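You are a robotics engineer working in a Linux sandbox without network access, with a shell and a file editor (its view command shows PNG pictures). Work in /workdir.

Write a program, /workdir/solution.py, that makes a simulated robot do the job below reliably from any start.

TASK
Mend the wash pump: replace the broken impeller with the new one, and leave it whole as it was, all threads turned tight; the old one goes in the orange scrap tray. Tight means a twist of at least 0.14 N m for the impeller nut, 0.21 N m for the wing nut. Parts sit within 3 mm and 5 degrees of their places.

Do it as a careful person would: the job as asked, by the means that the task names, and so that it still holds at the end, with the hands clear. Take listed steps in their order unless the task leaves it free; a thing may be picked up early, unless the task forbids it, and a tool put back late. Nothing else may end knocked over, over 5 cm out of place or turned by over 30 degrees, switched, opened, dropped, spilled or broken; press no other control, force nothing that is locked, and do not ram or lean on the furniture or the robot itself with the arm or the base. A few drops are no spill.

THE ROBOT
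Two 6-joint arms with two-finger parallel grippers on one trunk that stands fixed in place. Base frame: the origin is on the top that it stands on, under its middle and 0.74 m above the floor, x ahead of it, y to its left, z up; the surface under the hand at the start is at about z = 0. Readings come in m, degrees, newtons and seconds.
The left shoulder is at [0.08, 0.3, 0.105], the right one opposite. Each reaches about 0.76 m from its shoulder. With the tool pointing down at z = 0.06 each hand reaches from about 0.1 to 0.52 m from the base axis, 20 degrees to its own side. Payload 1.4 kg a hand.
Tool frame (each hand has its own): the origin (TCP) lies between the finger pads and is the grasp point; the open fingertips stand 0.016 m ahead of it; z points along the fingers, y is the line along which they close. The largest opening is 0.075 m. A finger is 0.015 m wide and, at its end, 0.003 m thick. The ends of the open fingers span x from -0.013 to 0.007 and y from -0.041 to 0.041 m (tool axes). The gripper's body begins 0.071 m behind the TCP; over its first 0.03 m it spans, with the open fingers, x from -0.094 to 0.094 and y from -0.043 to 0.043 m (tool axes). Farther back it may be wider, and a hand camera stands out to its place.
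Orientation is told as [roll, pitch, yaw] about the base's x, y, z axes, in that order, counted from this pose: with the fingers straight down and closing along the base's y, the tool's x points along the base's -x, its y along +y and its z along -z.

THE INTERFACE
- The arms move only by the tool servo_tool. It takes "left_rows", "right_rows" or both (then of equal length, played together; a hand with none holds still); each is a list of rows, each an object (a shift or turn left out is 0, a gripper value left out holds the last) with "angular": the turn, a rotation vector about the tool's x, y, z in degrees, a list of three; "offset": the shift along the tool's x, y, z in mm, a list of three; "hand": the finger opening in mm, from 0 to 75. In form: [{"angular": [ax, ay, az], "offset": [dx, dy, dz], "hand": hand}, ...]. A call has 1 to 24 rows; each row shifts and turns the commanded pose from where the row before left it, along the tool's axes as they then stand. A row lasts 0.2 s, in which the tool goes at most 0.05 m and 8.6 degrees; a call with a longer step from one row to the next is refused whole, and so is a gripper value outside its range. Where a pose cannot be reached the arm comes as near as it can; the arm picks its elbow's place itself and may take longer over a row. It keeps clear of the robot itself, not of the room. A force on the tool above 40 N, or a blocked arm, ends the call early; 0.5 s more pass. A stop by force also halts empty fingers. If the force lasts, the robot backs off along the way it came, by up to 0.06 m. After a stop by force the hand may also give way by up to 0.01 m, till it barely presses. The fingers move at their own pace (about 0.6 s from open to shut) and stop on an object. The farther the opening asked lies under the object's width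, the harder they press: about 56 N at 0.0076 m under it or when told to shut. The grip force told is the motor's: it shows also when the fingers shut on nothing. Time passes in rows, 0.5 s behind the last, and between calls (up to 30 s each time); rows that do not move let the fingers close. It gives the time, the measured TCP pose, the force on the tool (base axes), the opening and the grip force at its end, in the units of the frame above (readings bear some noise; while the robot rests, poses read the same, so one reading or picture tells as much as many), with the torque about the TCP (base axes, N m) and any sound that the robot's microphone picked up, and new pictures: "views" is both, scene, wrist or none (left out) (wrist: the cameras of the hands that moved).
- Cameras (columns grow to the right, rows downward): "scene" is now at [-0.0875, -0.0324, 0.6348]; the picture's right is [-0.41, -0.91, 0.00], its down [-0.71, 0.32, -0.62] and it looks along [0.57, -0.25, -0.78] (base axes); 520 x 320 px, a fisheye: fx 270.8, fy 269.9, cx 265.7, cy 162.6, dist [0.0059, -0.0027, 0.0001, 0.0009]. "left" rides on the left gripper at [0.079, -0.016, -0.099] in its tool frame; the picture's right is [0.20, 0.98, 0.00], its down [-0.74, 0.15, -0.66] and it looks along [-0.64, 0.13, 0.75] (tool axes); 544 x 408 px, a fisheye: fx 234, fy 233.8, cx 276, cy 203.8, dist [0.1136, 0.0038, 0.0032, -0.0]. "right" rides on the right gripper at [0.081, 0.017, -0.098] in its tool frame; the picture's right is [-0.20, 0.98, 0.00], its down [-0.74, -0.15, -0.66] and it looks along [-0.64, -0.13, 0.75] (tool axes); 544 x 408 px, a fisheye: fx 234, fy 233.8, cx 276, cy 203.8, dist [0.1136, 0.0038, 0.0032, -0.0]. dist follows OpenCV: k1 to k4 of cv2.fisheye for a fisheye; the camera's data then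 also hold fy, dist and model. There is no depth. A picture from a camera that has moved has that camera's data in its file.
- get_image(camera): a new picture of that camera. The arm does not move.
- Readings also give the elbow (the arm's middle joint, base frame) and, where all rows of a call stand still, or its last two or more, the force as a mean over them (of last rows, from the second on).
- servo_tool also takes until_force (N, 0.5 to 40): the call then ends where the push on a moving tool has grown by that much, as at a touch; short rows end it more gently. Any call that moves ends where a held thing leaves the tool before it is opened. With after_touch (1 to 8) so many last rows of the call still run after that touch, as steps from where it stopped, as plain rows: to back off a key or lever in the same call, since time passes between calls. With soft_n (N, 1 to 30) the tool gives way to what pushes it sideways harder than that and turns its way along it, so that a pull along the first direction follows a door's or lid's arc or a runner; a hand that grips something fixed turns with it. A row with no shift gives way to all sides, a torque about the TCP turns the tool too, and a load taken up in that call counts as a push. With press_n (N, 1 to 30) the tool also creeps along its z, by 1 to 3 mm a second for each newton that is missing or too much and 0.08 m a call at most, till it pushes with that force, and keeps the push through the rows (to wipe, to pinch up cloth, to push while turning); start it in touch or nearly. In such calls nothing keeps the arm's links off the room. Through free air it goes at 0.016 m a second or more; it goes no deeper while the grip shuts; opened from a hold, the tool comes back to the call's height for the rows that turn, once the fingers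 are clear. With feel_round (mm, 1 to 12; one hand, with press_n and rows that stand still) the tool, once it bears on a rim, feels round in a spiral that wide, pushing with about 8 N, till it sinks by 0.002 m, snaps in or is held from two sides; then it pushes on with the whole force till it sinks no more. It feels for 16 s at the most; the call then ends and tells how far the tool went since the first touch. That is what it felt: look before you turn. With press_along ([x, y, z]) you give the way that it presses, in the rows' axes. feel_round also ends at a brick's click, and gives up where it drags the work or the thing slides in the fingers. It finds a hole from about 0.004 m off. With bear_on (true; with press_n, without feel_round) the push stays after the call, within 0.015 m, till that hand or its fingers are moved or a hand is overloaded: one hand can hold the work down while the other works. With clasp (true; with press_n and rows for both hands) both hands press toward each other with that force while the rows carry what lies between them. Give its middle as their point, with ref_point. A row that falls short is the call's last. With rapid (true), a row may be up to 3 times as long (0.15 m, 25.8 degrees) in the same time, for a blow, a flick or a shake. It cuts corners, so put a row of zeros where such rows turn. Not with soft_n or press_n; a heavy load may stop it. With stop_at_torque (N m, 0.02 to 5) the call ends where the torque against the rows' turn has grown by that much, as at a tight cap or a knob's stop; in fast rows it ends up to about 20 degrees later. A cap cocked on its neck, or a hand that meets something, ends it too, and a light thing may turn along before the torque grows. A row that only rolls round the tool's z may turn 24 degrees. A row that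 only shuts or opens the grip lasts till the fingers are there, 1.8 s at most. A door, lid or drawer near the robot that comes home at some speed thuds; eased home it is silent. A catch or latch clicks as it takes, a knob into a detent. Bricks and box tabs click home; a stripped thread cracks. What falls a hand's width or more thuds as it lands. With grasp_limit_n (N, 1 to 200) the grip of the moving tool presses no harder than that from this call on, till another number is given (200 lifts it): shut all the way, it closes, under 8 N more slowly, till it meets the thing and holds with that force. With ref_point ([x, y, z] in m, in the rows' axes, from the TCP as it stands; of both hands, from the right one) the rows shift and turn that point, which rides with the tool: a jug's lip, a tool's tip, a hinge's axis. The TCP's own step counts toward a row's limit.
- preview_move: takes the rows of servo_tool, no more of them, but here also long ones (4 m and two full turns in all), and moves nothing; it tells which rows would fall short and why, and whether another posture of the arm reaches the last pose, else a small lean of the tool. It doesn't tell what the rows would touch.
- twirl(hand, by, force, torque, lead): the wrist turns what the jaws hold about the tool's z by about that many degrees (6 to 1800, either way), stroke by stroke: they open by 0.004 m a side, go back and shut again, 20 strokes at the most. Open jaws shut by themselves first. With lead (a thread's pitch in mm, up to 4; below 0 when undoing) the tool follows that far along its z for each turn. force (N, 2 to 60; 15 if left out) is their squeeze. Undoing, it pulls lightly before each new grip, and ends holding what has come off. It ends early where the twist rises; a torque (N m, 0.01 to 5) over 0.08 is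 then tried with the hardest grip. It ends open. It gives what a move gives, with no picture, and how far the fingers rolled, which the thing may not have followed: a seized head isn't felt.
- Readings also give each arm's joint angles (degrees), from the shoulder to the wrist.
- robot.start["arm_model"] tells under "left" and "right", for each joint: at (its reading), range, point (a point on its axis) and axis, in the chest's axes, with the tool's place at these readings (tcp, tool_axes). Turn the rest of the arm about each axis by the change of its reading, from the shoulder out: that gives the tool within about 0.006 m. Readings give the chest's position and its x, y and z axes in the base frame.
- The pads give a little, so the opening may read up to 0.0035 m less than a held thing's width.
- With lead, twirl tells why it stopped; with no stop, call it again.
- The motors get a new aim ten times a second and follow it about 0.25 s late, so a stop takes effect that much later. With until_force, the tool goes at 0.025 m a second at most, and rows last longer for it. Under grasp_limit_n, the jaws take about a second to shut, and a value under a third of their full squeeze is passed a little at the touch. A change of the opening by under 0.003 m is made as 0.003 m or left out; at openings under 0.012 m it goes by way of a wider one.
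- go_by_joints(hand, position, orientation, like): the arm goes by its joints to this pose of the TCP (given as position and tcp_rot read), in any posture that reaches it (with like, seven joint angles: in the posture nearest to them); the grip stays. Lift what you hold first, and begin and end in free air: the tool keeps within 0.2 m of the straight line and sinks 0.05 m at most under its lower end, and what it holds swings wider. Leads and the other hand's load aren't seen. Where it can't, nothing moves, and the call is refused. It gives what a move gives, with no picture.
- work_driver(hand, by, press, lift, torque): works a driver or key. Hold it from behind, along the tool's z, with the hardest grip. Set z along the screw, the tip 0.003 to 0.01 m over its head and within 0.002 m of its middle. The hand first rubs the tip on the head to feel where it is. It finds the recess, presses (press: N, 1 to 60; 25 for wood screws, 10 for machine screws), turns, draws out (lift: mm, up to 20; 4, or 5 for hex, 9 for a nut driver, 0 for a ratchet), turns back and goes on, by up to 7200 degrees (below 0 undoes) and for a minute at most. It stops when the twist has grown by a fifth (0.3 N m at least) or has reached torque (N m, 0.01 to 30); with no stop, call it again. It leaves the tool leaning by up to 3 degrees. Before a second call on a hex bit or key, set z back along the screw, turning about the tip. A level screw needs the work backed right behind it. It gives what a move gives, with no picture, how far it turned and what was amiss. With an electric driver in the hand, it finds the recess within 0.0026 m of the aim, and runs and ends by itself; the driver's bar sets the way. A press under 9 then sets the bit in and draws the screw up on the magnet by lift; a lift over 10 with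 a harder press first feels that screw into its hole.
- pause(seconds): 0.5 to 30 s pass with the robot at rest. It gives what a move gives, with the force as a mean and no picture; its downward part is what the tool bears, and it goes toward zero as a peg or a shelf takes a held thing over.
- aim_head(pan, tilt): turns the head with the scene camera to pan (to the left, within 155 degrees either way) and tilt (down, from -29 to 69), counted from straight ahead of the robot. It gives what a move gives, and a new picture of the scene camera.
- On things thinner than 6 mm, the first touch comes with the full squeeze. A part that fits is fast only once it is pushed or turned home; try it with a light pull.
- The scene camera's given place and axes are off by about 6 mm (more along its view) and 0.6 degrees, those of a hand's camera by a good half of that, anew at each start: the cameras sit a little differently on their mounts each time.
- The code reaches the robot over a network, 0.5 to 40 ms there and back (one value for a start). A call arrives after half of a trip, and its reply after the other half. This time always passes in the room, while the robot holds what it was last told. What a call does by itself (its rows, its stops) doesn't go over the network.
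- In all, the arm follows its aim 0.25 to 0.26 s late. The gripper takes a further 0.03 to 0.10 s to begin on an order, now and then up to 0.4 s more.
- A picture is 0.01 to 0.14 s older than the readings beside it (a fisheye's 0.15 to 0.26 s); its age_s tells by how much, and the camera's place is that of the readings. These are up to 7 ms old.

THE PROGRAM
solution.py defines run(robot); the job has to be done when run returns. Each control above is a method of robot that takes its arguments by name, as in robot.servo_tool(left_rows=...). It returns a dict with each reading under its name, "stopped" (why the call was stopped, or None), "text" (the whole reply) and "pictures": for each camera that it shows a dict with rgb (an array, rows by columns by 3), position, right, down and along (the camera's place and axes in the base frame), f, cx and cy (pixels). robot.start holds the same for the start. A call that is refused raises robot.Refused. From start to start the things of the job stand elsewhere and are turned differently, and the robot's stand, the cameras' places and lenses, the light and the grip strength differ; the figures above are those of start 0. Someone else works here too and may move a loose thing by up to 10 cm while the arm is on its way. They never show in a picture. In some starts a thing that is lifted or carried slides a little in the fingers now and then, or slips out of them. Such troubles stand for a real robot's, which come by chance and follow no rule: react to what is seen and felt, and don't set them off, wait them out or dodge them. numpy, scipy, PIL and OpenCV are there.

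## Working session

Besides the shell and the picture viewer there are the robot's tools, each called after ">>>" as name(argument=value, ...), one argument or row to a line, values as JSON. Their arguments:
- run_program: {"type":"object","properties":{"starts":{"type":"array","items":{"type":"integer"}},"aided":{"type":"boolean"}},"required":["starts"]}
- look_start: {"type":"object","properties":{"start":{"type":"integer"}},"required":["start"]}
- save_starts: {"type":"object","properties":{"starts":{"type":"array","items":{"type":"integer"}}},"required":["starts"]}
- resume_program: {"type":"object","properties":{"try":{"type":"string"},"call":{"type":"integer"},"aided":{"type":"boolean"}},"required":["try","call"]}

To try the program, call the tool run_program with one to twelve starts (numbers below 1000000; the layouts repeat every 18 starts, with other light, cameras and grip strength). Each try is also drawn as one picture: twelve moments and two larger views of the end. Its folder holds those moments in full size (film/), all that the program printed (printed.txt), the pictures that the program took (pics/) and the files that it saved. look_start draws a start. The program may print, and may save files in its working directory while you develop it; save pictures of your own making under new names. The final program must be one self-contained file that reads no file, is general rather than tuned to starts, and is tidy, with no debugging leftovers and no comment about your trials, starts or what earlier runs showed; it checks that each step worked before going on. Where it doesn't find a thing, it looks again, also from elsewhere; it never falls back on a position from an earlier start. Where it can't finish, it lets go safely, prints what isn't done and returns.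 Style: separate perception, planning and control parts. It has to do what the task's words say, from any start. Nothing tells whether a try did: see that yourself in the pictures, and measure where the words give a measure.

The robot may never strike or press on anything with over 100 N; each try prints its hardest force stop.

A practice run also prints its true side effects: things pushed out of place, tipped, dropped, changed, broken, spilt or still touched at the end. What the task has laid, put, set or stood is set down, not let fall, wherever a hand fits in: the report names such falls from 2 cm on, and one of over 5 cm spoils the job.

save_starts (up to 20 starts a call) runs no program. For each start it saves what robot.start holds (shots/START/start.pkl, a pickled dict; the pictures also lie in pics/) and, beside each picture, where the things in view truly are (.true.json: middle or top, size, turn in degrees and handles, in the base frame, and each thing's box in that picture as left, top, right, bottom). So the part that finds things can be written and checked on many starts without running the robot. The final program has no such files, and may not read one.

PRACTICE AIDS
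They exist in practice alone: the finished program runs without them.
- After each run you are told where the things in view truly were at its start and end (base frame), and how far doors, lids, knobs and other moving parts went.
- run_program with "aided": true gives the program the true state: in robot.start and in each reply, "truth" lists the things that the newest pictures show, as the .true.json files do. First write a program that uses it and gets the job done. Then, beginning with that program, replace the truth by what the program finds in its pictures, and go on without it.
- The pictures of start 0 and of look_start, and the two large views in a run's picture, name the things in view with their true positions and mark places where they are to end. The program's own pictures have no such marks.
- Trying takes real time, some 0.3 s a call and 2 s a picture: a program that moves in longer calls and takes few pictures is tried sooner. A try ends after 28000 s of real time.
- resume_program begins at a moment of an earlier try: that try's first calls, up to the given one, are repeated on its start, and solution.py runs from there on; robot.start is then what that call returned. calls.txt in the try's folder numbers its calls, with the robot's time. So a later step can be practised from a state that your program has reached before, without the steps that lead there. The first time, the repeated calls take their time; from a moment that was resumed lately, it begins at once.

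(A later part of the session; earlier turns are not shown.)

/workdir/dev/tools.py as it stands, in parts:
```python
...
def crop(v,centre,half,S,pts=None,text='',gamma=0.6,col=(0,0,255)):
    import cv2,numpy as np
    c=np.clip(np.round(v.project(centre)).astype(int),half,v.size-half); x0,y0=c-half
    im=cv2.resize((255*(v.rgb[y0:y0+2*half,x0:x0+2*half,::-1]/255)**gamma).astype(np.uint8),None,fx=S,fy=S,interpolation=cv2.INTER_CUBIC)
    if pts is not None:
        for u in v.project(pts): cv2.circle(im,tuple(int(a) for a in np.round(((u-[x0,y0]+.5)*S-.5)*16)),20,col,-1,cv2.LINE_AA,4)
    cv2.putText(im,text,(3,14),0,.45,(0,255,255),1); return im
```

>>> run_program(
  starts=[136,137,138,139,140,141,142,143,148,150],
  aided=false,
)

```text
start 136: the program ran to its end; ended at 1378 s after 737 calls; force stops 0; side effects: none; picture: runs/033_start136/film.png
truly, at the start (base frame, m): new impeller middle [0.16, -0.152, 0.015], turned 124.0 degrees; guide ring middle [0.26, 0.0, 0.091], turned -90.0 degrees; pump housing middle [0.253, 0.0, 0.104], turned -90.0 degrees; wing nut middle [0.32, 0.0, 0.12], turned -90.0 degrees; wing nut middle [0.226, 0.049, 0.12], turned -90.0 degrees; wing nut middle [0.226, -0.049, 0.12], turned -90.0 degrees; scrap top [0.25, -0.31, 0.012], turned -90.0 degrees; orange scrap tray middle [0.25, -0.31, 0.019], turned -90.0 degrees; teal t-shirt middle [0.311, -0.567, 0.032], its own corners (two of the hem, then the upper outer ends) [[0.315, -0.646, 0.001], [0.307, -0.574, 0.001], [0.409, -0.518, 0.001], [0.234, -0.622, 0.001]], the middle of its top edge [0.333, -0.483, 0.005], 21% lying open; wash pump motor middle [0.26, 0.0, 0.065], turned -90.0 degrees; green parts board middle [0.27, 0.0, 0.004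], turned -90.0 degrees; pump leaflet middle [0.599, -0.013, 0.133], turned -91.0 degrees
truly, at the end (base frame, m): new impeller middle [0.261, 0.001, 0.085], turned -175.0 degrees; guide ring middle [0.261, 0.001, 0.091], turned -90.0 degrees; pump housing middle [0.254, 0.001, 0.104], turned -90.0 degrees; impeller nut middle [0.261, 0.001, 0.099], turned 69.0 degrees; wing nut middle [0.321, 0.001, 0.12], turned 22.0 degrees; wing nut middle [0.226, 0.05, 0.12], turned 16.0 degrees; wing nut middle [0.226, -0.048, 0.12], turned 127.0 degrees; broken impeller middle [0.251, -0.309, 0.019], turned -105.0 degrees; scrap top [0.25, -0.31, 0.012], turned -90.0 degrees; teal t-shirt middle [0.311, -0.567, 0.032], its own corners (two of the hem, then the upper outer ends) [[0.315, -0.646, 0.001], [0.307, -0.574, 0.001], [0.409, -0.518, 0.001], [0.234, -0.622, 0.001]], the middle of its top edge [0.333, -0.483, 0.005], 21% lying open; orange scrap tray middle [0.25, -0.31, 0.019], turned -90.0 degrees
The pump is mended. Tightened to (N m): impeller nut 0.29, wing nut 0.40, wing nut 0.36, wing nut 0.39.

start 137: the program ran to its end; ended at 1370 s after 725 calls; force stops 0; side effects: none; picture: runs/033_start137/film.png
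truly, at the start (base frame, m): new impeller middle [0.175, -0.125, 0.015], turned 91.0 degrees; guide ring middle [0.26, 0.0, 0.091], turned -90.0 degrees; pump housing middle [0.253, 0.0, 0.104], turned -90.0 degrees; wing nut middle [0.32, 0.0, 0.12], turned -90.0 degrees; wing nut middle [0.226, 0.049, 0.12], turned -90.0 degrees; wing nut middle [0.226, -0.049, 0.12], turned -90.0 degrees; scrap top [0.261, -0.26, 0.012], turned -34.0 degrees; orange scrap tray middle [0.261, -0.26, 0.019], turned -34.0 degrees; pump leaflet middle [0.597, -0.073, 0.133], turned -89.0 degrees; teal t-shirt middle [0.311, -0.567, 0.032], its own corners (two of the hem, then the upper outer ends) [[0.315, -0.646, 0.001], [0.307, -0.574, 0.001], [0.409, -0.518, 0.001], [0.234, -0.622, 0.001]], the middle of its top edge [0.333, -0.483, 0.005], 21% lying open; wash pump motor middle [0.26, 0.0, 0.065], turned -90.0 degrees; green parts board middle [0.27, 0.0, 0.004], turned -90.0 degrees
truly, at the end (base frame, m): new impeller middle [0.26, 0.0, 0.085], turned 60.0 degrees; guide ring middle [0.26, 0.0, 0.091], turned -90.0 degrees; pump housing middle [0.254, 0.001, 0.104], turned -90.0 degrees; impeller nut middle [0.26, 0.0, 0.099], turned 70.0 degrees; wing nut middle [0.32, 0.0, 0.12], turned 25.0 degrees; wing nut middle [0.226, 0.05, 0.12], turned 4.0 degrees; wing nut middle [0.226, -0.049, 0.12], turned 129.0 degrees; broken impeller middle [0.26, -0.259, 0.019], turned -62.0 degrees; scrap top [0.261, -0.26, 0.012], turned -34.0 degrees; teal t-shirt middle [0.311, -0.567, 0.032], its own corners (two of the hem, then the upper outer ends) [[0.315, -0.646, 0.001], [0.307, -0.574, 0.001], [0.409, -0.518, 0.001], [0.234, -0.622, 0.001]], the middle of its top edge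 [0.333, -0.483, 0.005], 21% lying open; orange scrap tray middle [0.261, -0.26, 0.019], turned -34.0 degrees
The pump is mended. Tightened to (N m): impeller nut 0.27, wing nut 0.35, wing nut 0.39, wing nut 0.36.

start 138: the program ran to its end; ended at 1369 s after 744 calls; force stops 0; side effects: none; picture: runs/033_start138/film.png
truly, at the start (base frame, m): new impeller middle [0.18, -0.237, 0.015], turned -119.0 degrees; pump housing middle [0.253, -0.1, 0.104], turned -90.0 degrees; wing nut middle [0.32, -0.1, 0.12], turned -90.0 degrees; wing nut middle [0.226, -0.051, 0.12], turned -90.0 degrees; wing nut middle [0.226, -0.149, 0.12], turned -90.0 degrees; scrap top [0.217, -0.398, 0.012], turned -97.0 degrees; orange scrap tray middle [0.217, -0.398, 0.019], turned -97.0 degrees; wash pump motor middle [0.26, -0.1, 0.065], turned -90.0 degrees; green parts board middle [0.27, -0.1, 0.004], turned -90.0 degrees; pump leaflet middle [0.595, -0.1, 0.133], turned -90.0 degrees; teal t-shirt middle [0.311, -0.667, 0.032], its own corners (two of the hem, then the upper outer ends) [[0.315, -0.746, 0.001], [0.307, -0.674, 0.001], [0.409, -0.618, 0.001], [0.234, -0.722, 0.001]], the middle of its top edge [0.333, -0.583, 0.005], 21% lying open
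truly, at the end (base frame, m): guide ring middle [0.259, -0.099, 0.091], turned -89.0 degrees; pump housing middle [0.253, -0.1, 0.104], turned -89.0 degrees; impeller nut middle [0.259, -0.1, 0.099], turned -18.0 degrees; wing nut middle [0.319, -0.099, 0.12], turned 110.0 degrees; wing nut middle [0.224, -0.051, 0.12], turned 133.0 degrees; wing nut middle [0.226, -0.149, 0.12], turned 105.0 degrees; broken impeller middle [0.218, -0.398, 0.019], turned 179.0 degrees; scrap top [0.217, -0.398, 0.012], turned -97.0 degrees; orange scrap tray middle [0.217, -0.398, 0.019], turned -97.0 degrees; teal t-shirt middle [0.311, -0.667, 0.032], its own corners (two of the hem, then the upper outer ends) [[0.315, -0.746, 0.001], [0.307, -0.674, 0.001], [0.409, -0.618, 0.001], [0.234, -0.722, 0.001]], the middle of its top edge [0.333, -0.583, 0.005], 21% lying open; wash pump motor middle [0.259, -0.1, 0.065], turned -89.0 degrees
The pump is mended. Tightened to (N m): impeller nut 0.26, wing nut 0.36, wing nut 0.36, wing nut 0.42.

start 139: the program ran to its end; ended at 1408 s after 732 calls; force stops 0; side effects: none; picture: runs/033_start139/film.png
truly, at the start (base frame, m): new impeller middle [0.228, -0.179, 0.015], turned -29.0 degrees; guide ring middle [0.26, -0.05, 0.091], turned -90.0 degrees; pump housing middle [0.253, -0.05, 0.104], turned -90.0 degrees; wing nut middle [0.32, -0.05, 0.12], turned -90.0 degrees; wing nut middle [0.226, -0.001, 0.12], turned -90.0 degrees; wing nut middle [0.226, -0.099, 0.12], turned -90.0 degrees; scrap top [0.25, -0.36, 0.012], turned -90.0 degrees; orange scrap tray middle [0.25, -0.36, 0.019], turned -90.0 degrees; pump leaflet middle [0.598, -0.138, 0.133], turned -91.0 degrees; wash pump motor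 middle [0.26, -0.05, 0.065], turned -90.0 degrees; green parts board middle [0.27, -0.05, 0.004], turned -90.0 degrees; teal t-shirt middle [0.311, -0.617, 0.032], its own corners (two of the hem, then the upper outer ends) [[0.315, -0.696, 0.001], [0.307, -0.624, 0.001], [0.409, -0.568, 0.001], [0.234, -0.672, 0.001]], the middle of its top edge [0.333, -0.533, 0.005], 21% lying open
truly, at the end (base frame, m): guide ring middle [0.259, -0.05, 0.091], turned -91.0 degrees; pump housing middle [0.254, -0.051, 0.104], turned -90.0 degrees; impeller nut middle [0.26, -0.05, 0.099], turned 59.0 degrees; wing nut middle [0.32, -0.051, 0.12], turned 114.0 degrees; wing nut middle [0.226, -0.001, 0.12], turned 134.0 degrees; wing nut middle [0.225, -0.099, 0.12], turned 124.0 degrees; broken impeller middle [0.25, -0.358, 0.019], turned -117.0 degrees; scrap top [0.25, -0.36, 0.012], turned -90.0 degrees; teal t-shirt middle [0.311, -0.617, 0.032], its own corners (two of the hem, then the upper outer ends) [[0.315, -0.696, 0.001], [0.307, -0.624, 0.001], [0.409, -0.568, 0.001], [0.234, -0.672, 0.001]], the middle of its top edge [0.333, -0.533, 0.005], 21% lying open; orange scrap tray middle [0.25, -0.36, 0.019], turned -90.0 degrees
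The pump is mended. Tightened to (N m): impeller nut 0.30, wing nut 0.35, wing nut 0.37, wing nut 0.39.

start 140: the program ran to its end; ended at 1389 s after 726 calls; force stops 0; side effects: none; picture: runs/033_start140/film.png
truly, at the start (base frame, m): new impeller middle [0.113, -0.094, 0.012], turned 128.0 degrees; guide ring middle [0.26, 0.0, 0.091], turned -90.0 degrees; pump housing middle [0.253, 0.0, 0.104], turned -90.0 degrees; wing nut middle [0.32, 0.0, 0.12], turned -90.0 degrees; wing nut middle [0.226, 0.049, 0.12], turned -90.0 degrees; wing nut middle [0.226, -0.049, 0.12], turned -90.0 degrees; scrap top [0.25, -0.31, 0.012], turned -90.0 degrees; orange scrap tray middle [0.25, -0.31, 0.019], turned -90.0 degrees; teal t-shirt middle [0.311, -0.567, 0.032], its own corners (two of the hem, then the upper outer ends) [[0.315, -0.646, 0.001], [0.307, -0.574, 0.001], [0.409, -0.518, 0.001], [0.234, -0.622, 0.001]], the middle of its top edge [0.333, -0.483, 0.005], 21% lying open; pump leaflet middle [0.596, 0.021, 0.133], turned -91.0 degrees; wash pump motor middle [0.26, 0.0, 0.065], turned -90.0 degrees; green parts board middle [0.27, 0.0, 0.004], turned -90.0 degrees
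truly, at the end (base frame, m): new impeller middle [0.259, 0.002, 0.085], turned 110.0 degrees; guide ring middle [0.26, 0.001, 0.091], turned -91.0 degrees; pump housing middle [0.253, 0.001, 0.104], turned -92.0 degrees; impeller nut middle [0.259, 0.001, 0.099], turned 57.0 degrees; wing nut middle [0.319, 0.0, 0.12], turned 24.0 degrees; wing nut middle [0.226, 0.051, 0.12], turned 6.0 degrees; wing nut middle [0.223, -0.047, 0.12], turned 125.0 degrees; broken impeller middle [0.252, -0.307, 0.019], turned -104.0 degrees; scrap top [0.25, -0.309, 0.012], turned -90.0 degrees; teal t-shirt middle [0.311, -0.567, 0.032], its own corners (two of the hem, then the upper outer ends) [[0.315, -0.646, 0.001], [0.307, -0.574, 0.001], [0.409, -0.518, 0.001], [0.234, -0.622, 0.001]], the middle of its top edge [0.333, -0.483, 0.005], 21% lying open; orange scrap tray middle [0.25, -0.309, 0.019], turned -90.0 degrees
The pump is mended. Tightened to (N m): impeller nut 0.26, wing nut 0.37, wing nut 0.37, wing nut 0.35.

start 141: the program ran to its end; ended at 1369 s after 725 calls; force stops 0; side effects: none; picture: runs/033_start141/film.png
truly, at the start (base frame, m): new impeller middle [0.138, -0.025, 0.015], turned 31.0 degrees; guide ring middle [0.26, 0.05, 0.091], turned -90.0 degrees; pump housing middle [0.253, 0.05, 0.104], turned -90.0 degrees; wing nut middle [0.32, 0.05, 0.12], turned -90.0 degrees; wing nut middle [0.226, 0.099, 0.12], turned -90.0 degrees; wing nut middle [0.226, 0.001, 0.12], turned -90.0 degrees; scrap top [0.206, -0.212, 0.012], turned -86.0 degrees; orange scrap tray middle [0.206, -0.212, 0.019], turned -86.0 degrees; teal t-shirt middle [0.311, -0.517, 0.032], its own corners (two of the hem, then the upper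 outer ends) [[0.315, -0.596, 0.001], [0.307, -0.524, 0.001], [0.409, -0.468, 0.001], [0.234, -0.572, 0.001]], the middle of its top edge [0.333, -0.433, 0.005], 21% lying open; wash pump motor middle [0.26, 0.05, 0.065], turned -90.0 degrees; green parts board middle [0.27, 0.05, 0.004], turned -90.0 degrees; pump leaflet middle [0.595, 0.043, 0.133], turned -87.0 degrees
truly, at the end (base frame, m): new impeller middle [0.26, 0.051, 0.085], turned 115.0 degrees; guide ring middle [0.259, 0.05, 0.091], turned -90.0 degrees; pump housing middle [0.253, 0.051, 0.104], turned -90.0 degrees; impeller nut middle [0.26, 0.05, 0.099], turned 75.0 degrees; wing nut middle [0.32, 0.05, 0.12], turned 17.0 degrees; wing nut middle [0.226, 0.1, 0.12], turned 22.0 degrees; wing nut middle [0.225, 0.001, 0.12], turned 133.0 degrees; broken impeller middle [0.204, -0.214, 0.019], turned -89.0 degrees; scrap top [0.206, -0.214, 0.012], turned -86.0 degrees; teal t-shirt middle [0.311, -0.517, 0.032], its own corners (two of the hem, then the upper outer ends) [[0.315, -0.596, 0.001], [0.307, -0.524, 0.001], [0.409, -0.468, 0.001], [0.234, -0.572, 0.001]], the middle of its top edge [0.333, -0.433, 0.005], 21% lying open; orange scrap tray middle [0.206, -0.214, 0.019], turned -86.0 degrees
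The pump is mended. Tightened to (N m): impeller nut 0.28, wing nut 0.41, wing nut 0.34, wing nut 0.35.

start 142: the program ran to its end; ended at 1344 s after 717 calls; force stops 0; side effects: none; picture: runs/033_start142/film.png
truly, at the start (base frame, m): new impeller middle [0.277, -0.107, 0.015], turned -112.0 degrees; guide ring middle [0.26, 0.05, 0.091], turned -90.0 degrees; pump housing middle [0.253, 0.05, 0.104], turned -90.0 degrees; wing nut middle [0.32, 0.05, 0.12], turned -90.0 degrees; wing nut middle [0.226, 0.099, 0.12], turned -90.0 degrees; wing nut middle [0.226, 0.001, 0.12], turned -90.0 degrees; scrap top [0.25, -0.26, 0.012], turned -90.0 degrees; orange scrap tray middle [0.25, -0.26, 0.019], turned -90.0 degrees; teal t-shirt middle [0.311, -0.517, 0.032], its own corners (two of the hem, then the upper outer ends) [[0.315, -0.596, 0.001], [0.307, -0.524, 0.001], [0.409, -0.468, 0.001], [0.234, -0.572, 0.001]], the middle of its top edge [0.333, -0.433, 0.005], 21% lying open; wash pump motor middle [0.26, 0.05, 0.065], turned -90.0 degrees; green parts board middle [0.27, 0.05, 0.004], turned -90.0 degrees; pump leaflet middle [0.597, 0.058, 0.133], turned -92.0 degrees
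truly, at the end (base frame, m): new impeller middle [0.26, 0.05, 0.085], turned 13.0 degrees; guide ring middle [0.26, 0.051, 0.091], turned -90.0 degrees; pump housing middle [0.254, 0.051, 0.104], turned -91.0 degrees; impeller nut middle [0.26, 0.05, 0.099], turned 68.0 degrees; wing nut middle [0.32, 0.05, 0.12], turned 27.0 degrees; wing nut middle [0.226, 0.1, 0.12], turned 23.0 degrees; wing nut middle [0.225, 0.001, 0.12], turned 12.0 degrees; broken impeller middle [0.25, -0.259, 0.019], turned 132.0 degrees; scrap top [0.25, -0.26, 0.012], turned -90.0 degrees; teal t-shirt middle [0.311, -0.517, 0.032], its own corners (two of the hem, then the upper outer ends) [[0.315, -0.596, 0.001], [0.307, -0.524, 0.001], [0.409, -0.468, 0.001], [0.234, -0.572, 0.001]], the middle of its top edge [0.333, -0.433, 0.005], 21% lying open; orange scrap tray middle [0.25, -0.26, 0.019], turned -90.0 degrees
The pump is mended. Tightened to (N m): impeller nut 0.27, wing nut 0.37, wing nut 0.33, wing nut 0.34.

start 143: the program ran to its end; ended at 1376 s after 730 calls; force stops 0; side effects: none; picture: runs/033_start143/film.png
truly, at the start (base frame, m): new impeller middle [0.245, -0.137, 0.015], turned 38.0 degrees; guide ring middle [0.26, 0.0, 0.091], turned -90.0 degrees; pump housing middle [0.253, 0.0, 0.104], turned -90.0 degrees; wing nut middle [0.32, 0.0, 0.12], turned -90.0 degrees; wing nut middle [0.226, 0.049, 0.12], turned -90.0 degrees; wing nut middle [0.226, -0.049, 0.12], turned -90.0 degrees; scrap top [0.25, -0.31, 0.012], turned -90.0 degrees; orange scrap tray middle [0.25, -0.31, 0.019], turned -90.0 degrees; teal t-shirt middle [0.311, -0.567, 0.032], its own corners (two of the hem, then the upper outer ends) [[0.315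, -0.646, 0.001], [0.307, -0.574, 0.001], [0.409, -0.518, 0.001], [0.234, -0.622, 0.001]], the middle of its top edge [0.333, -0.483, 0.005], 21% lying open; pump leaflet middle [0.595, 0.024, 0.133], turned -92.0 degrees; wash pump motor middle [0.26, 0.0, 0.065], turned -90.0 degrees; green parts board middle [0.27, 0.0, 0.004], turned -90.0 degrees
truly, at the end (base frame, m): new impeller middle [0.26, 0.001, 0.085], turned -171.0 degrees; guide ring middle [0.26, 0.001, 0.091], turned -89.0 degrees; pump housing middle [0.253, 0.001, 0.104], turned -90.0 degrees; impeller nut middle [0.26, 0.001, 0.099], turned 60.0 degrees; wing nut middle [0.32, 0.001, 0.12], turned 26.0 degrees; wing nut middle [0.226, 0.05, 0.12], turned 15.0 degrees; wing nut middle [0.226, -0.048, 0.12], turned 129.0 degrees; broken impeller middle [0.253, -0.309, 0.019], turned -104.0 degrees; scrap top [0.25, -0.31, 0.012], turned -90.0 degrees; teal t-shirt middle [0.311, -0.567, 0.032], its own corners (two of the hem, then the upper outer ends) [[0.315, -0.646, 0.001], [0.307, -0.574, 0.001], [0.409, -0.518, 0.001], [0.234, -0.622, 0.001]], the middle of its top edge [0.333, -0.483, 0.005], 21% lying open; orange scrap tray middle [0.25, -0.31, 0.019], turned -90.0 degrees
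The pump is mended. Tightened to (N m): impeller nut 0.30, wing nut 0.34, wing nut 0.35, wing nut 0.43.

start 148: the program ran to its end; ended at 1372 s after 746 calls; force stops 0; side effects: none; picture: runs/033_start148/film.png
truly, at the start (base frame, m): new impeller middle [0.132, -0.069, 0.015], turned -125.0 degrees; guide ring middle [0.26, 0.0, 0.091], turned -90.0 degrees; pump housing middle [0.253, 0.0, 0.104], turned -90.0 degrees; wing nut middle [0.32, 0.0, 0.12], turned -90.0 degrees; wing nut middle [0.226, 0.049, 0.12], turned -90.0 degrees; wing nut middle [0.226, -0.049, 0.12], turned -90.0 degrees; scrap top [0.25, -0.31, 0.012], turned -90.0 degrees; orange scrap tray middle [0.25, -0.31, 0.019], turned -90.0 degrees; teal t-shirt middle [0.311, -0.567, 0.032], its own corners (two of the hem, then the upper outer ends) [[0.315, -0.646, 0.001], [0.307, -0.574, 0.001], [0.409, -0.518, 0.001], [0.234, -0.622, 0.001]], the middle of its top edge [0.333, -0.483, 0.005], 21% lying open; pump leaflet middle [0.596, 0.024, 0.133], turned -91.0 degrees; wash pump motor middle [0.26, 0.0, 0.065], turned -90.0 degrees; green parts board middle [0.27, 0.0, 0.004], turned -90.0 degrees
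truly, at the end (base frame, m): new impeller middle [0.261, 0.001, 0.085], turned -157.0 degrees; guide ring middle [0.26, 0.001, 0.091], turned -90.0 degrees; pump housing middle [0.254, 0.001, 0.104], turned -90.0 degrees; impeller nut middle [0.261, 0.001, 0.099], turned 73.0 degrees; wing nut middle [0.321, 0.001, 0.12], turned 25.0 degrees; wing nut middle [0.226, 0.05, 0.12], turned 15.0 degrees; wing nut middle [0.226, -0.048, 0.12], turned 128.0 degrees; broken impeller middle [0.252, -0.309, 0.019], turned -104.0 degrees; scrap top [0.25, -0.31, 0.012], turned -90.0 degrees; teal t-shirt middle [0.311, -0.567, 0.032], its own corners (two of the hem, then the upper outer ends) [[0.315, -0.646, 0.001], [0.307, -0.574, 0.001], [0.409, -0.518, 0.001], [0.234, -0.622, 0.001]], the middle of its top edge [0.333, -0.483, 0.005], 21% lying open; orange scrap tray middle [0.25, -0.31, 0.019], turned -90.0 degrees
The pump is mended. Tightened to (N m): impeller nut 0.29, wing nut 0.34, wing nut 0.38, wing nut 0.40.

start 150: the program ran to its end; ended at 1448 s after 770 calls; force stops 0; side effects: none; picture: runs/033_start150/film.png
truly, at the start (base frame, m): new impeller middle [0.103, -0.129, 0.011], turned -145.0 degrees; guide ring middle [0.26, 0.0, 0.091], turned -90.0 degrees; pump housing middle [0.253, 0.0, 0.104], turned -90.0 degrees; wing nut middle [0.32, 0.0, 0.12], turned -90.0 degrees; wing nut middle [0.226, 0.049, 0.12], turned -90.0 degrees; wing nut middle [0.226, -0.049, 0.12], turned -90.0 degrees; scrap top [0.246, -0.258, 0.012], turned -8.0 degrees; orange scrap tray middle [0.246, -0.258, 0.019], turned -8.0 degrees; teal t-shirt middle [0.311, -0.567, 0.032], its own corners (two of the hem, then the upper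 outer ends) [[0.315, -0.646, 0.001], [0.307, -0.574, 0.001], [0.409, -0.518, 0.001], [0.234, -0.622, 0.001]], the middle of its top edge [0.333, -0.483, 0.005], 21% lying open; wash pump motor middle [0.26, 0.0, 0.065], turned -90.0 degrees; green parts board middle [0.27, 0.0, 0.004], turned -90.0 degrees; pump leaflet middle [0.595, 0.0, 0.133], turned -90.0 degrees
truly, at the end (base frame, m): new impeller middle [0.26, 0.001, 0.085], turned -148.0 degrees; guide ring middle [0.26, 0.0, 0.091], turned -90.0 degrees; pump housing middle [0.253, 0.001, 0.104], turned -90.0 degrees; impeller nut middle [0.26, 0.0, 0.099], turned 57.0 degrees; wing nut middle [0.32, 0.0, 0.12], turned 21.0 degrees; wing nut middle [0.226, 0.05, 0.12], turned 16.0 degrees; wing nut middle [0.226, -0.049, 0.12], turned 125.0 degrees; broken impeller middle [0.246, -0.257, 0.019], turned -118.0 degrees; scrap top [0.246, -0.258, 0.012], turned -9.0 degrees; teal t-shirt middle [0.311, -0.567, 0.032], its own corners (two of the hem, then the upper outer ends) [[0.315, -0.646, 0.001], [0.307, -0.574, 0.001], [0.409, -0.518, 0.001], [0.234, -0.622, 0.001]], the middle of its top edge [0.333, -0.483, 0.005], 21% lying open; orange scrap tray middle [0.246, -0.258, 0.019], turned -9.0 degrees
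Trying to fit the guide ring: the guide ring is not where it was.
Trying to fit the wing nut: the wing nut has slipped out of the fingers.
The pump is mended. Tightened to (N m): impeller nut 0.27, wing nut 0.38, wing nut 0.37, wing nut 0.38.
```

```bash
cd /workdir; cmp solution.py runs/033_start150/solution.py && echo same; python3 - <<'EOF'
from PIL import Image, ImageDraw
S=[136,137,138,139,140,141,142,143,148,150]
M=Image.new('RGB',(640*3,400*4))
for k,s in enumerate(S):
    im=Image.open(f'runs/033_start{s}/film.png').crop((0,600,640,1000)); ImageDraw.Draw(im).text((5,5),str(s),fill=(255,255,0))
    M.paste(im,((k%3)*640,(k//3)*400))
M.save('v/ends033.png')
EOF
```

```text
same
```

View /workdir/v/ends033.png

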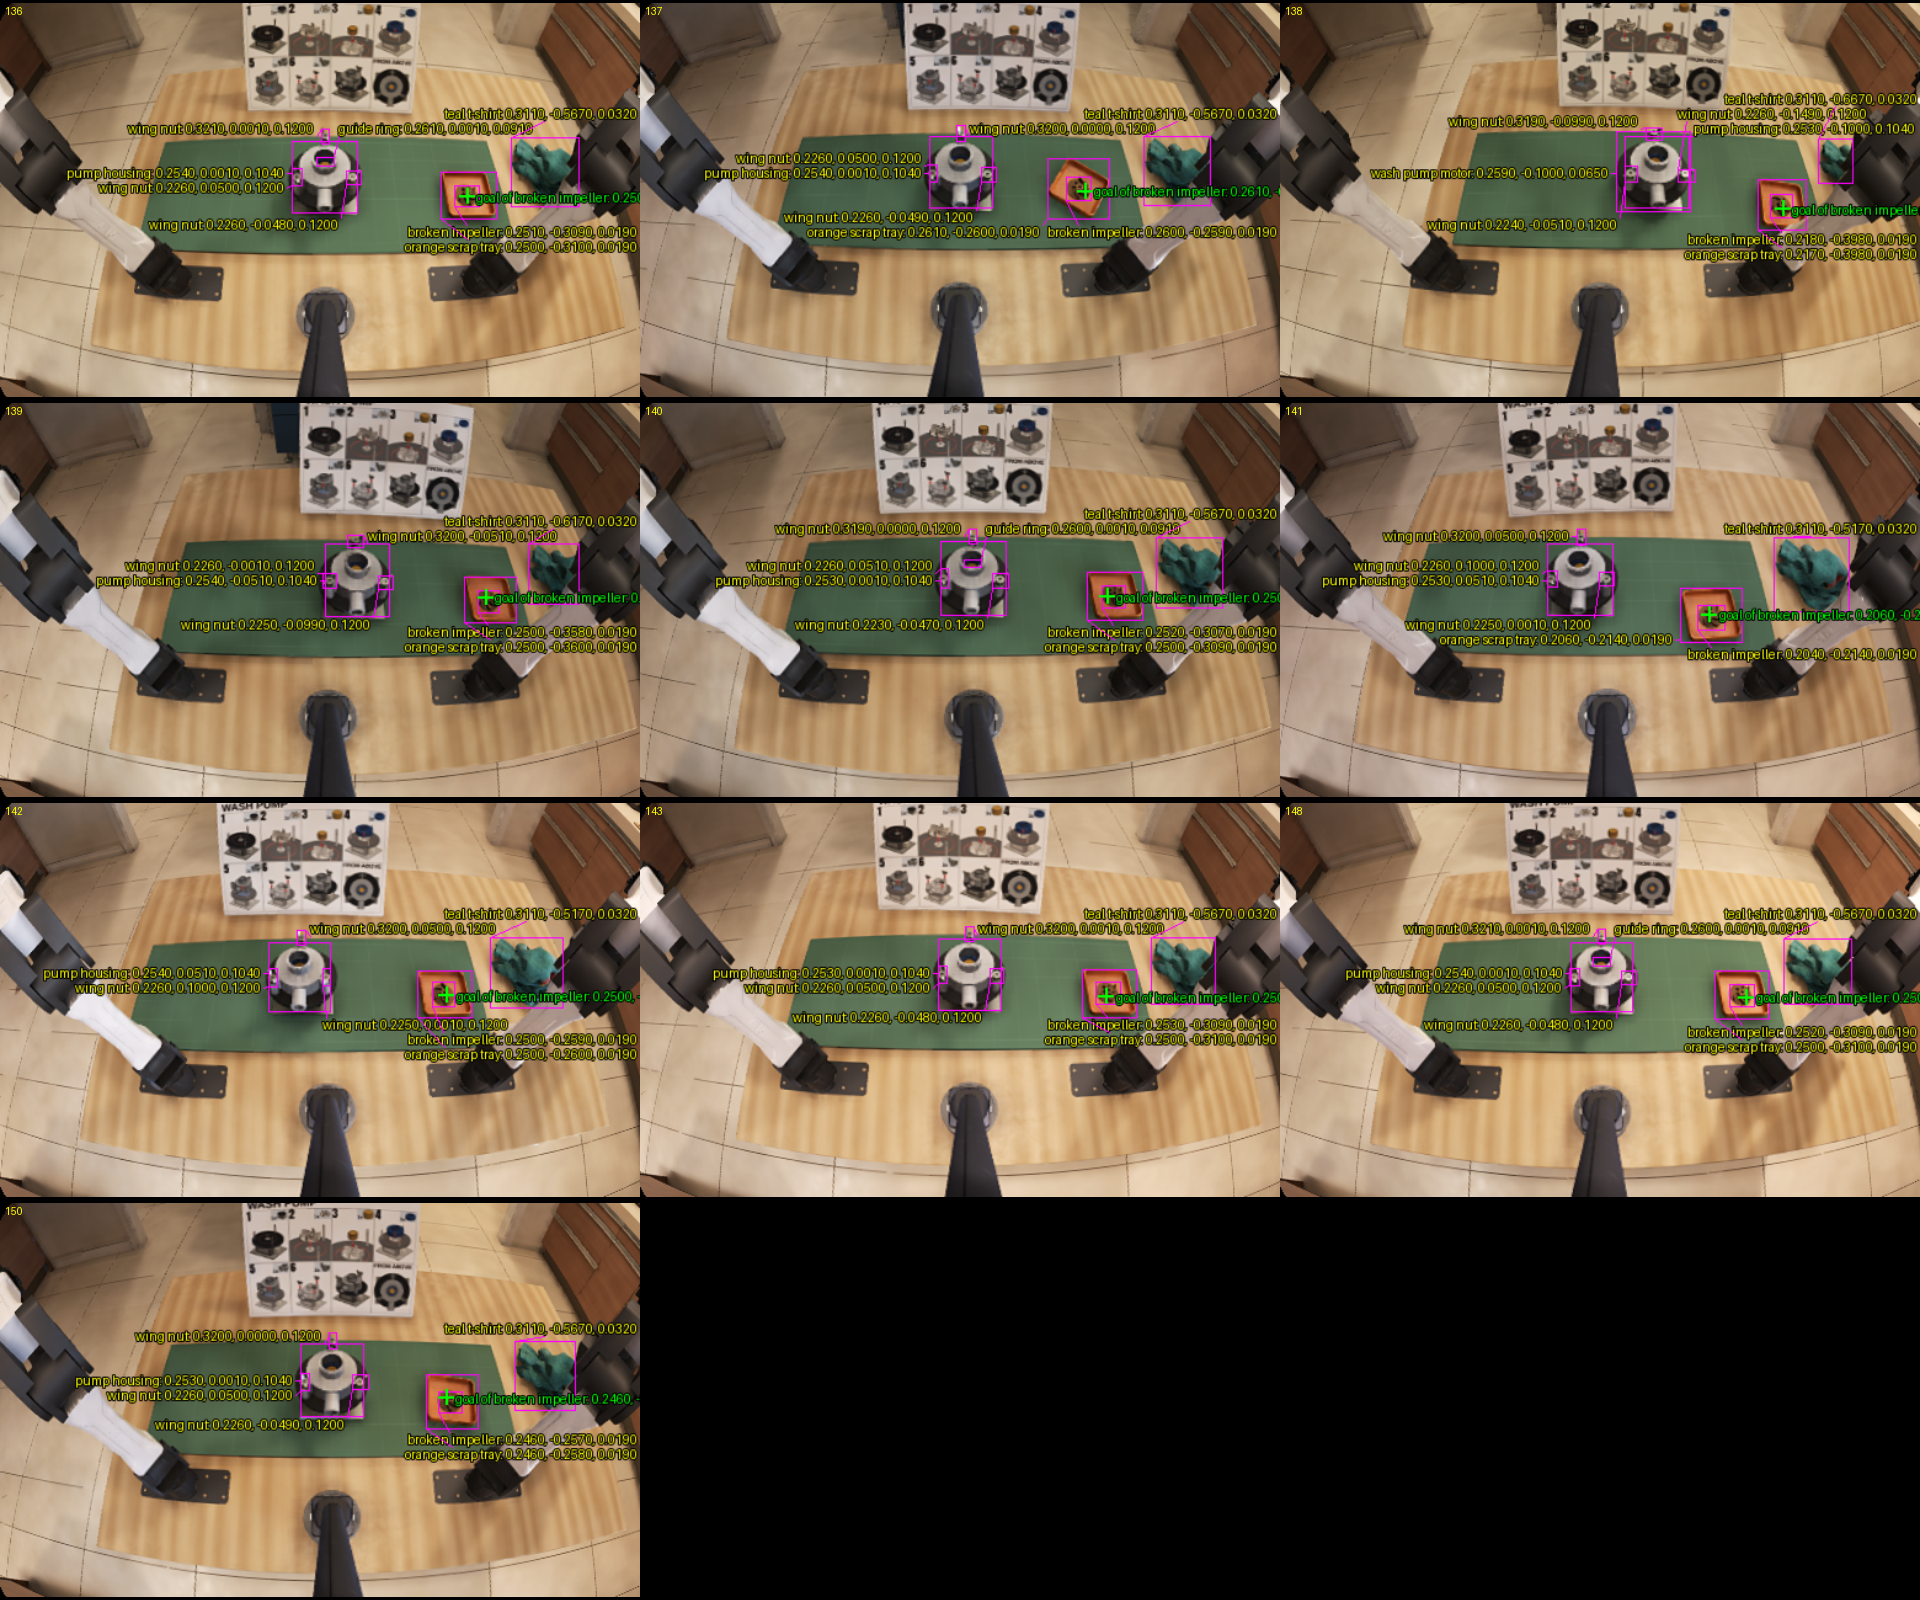

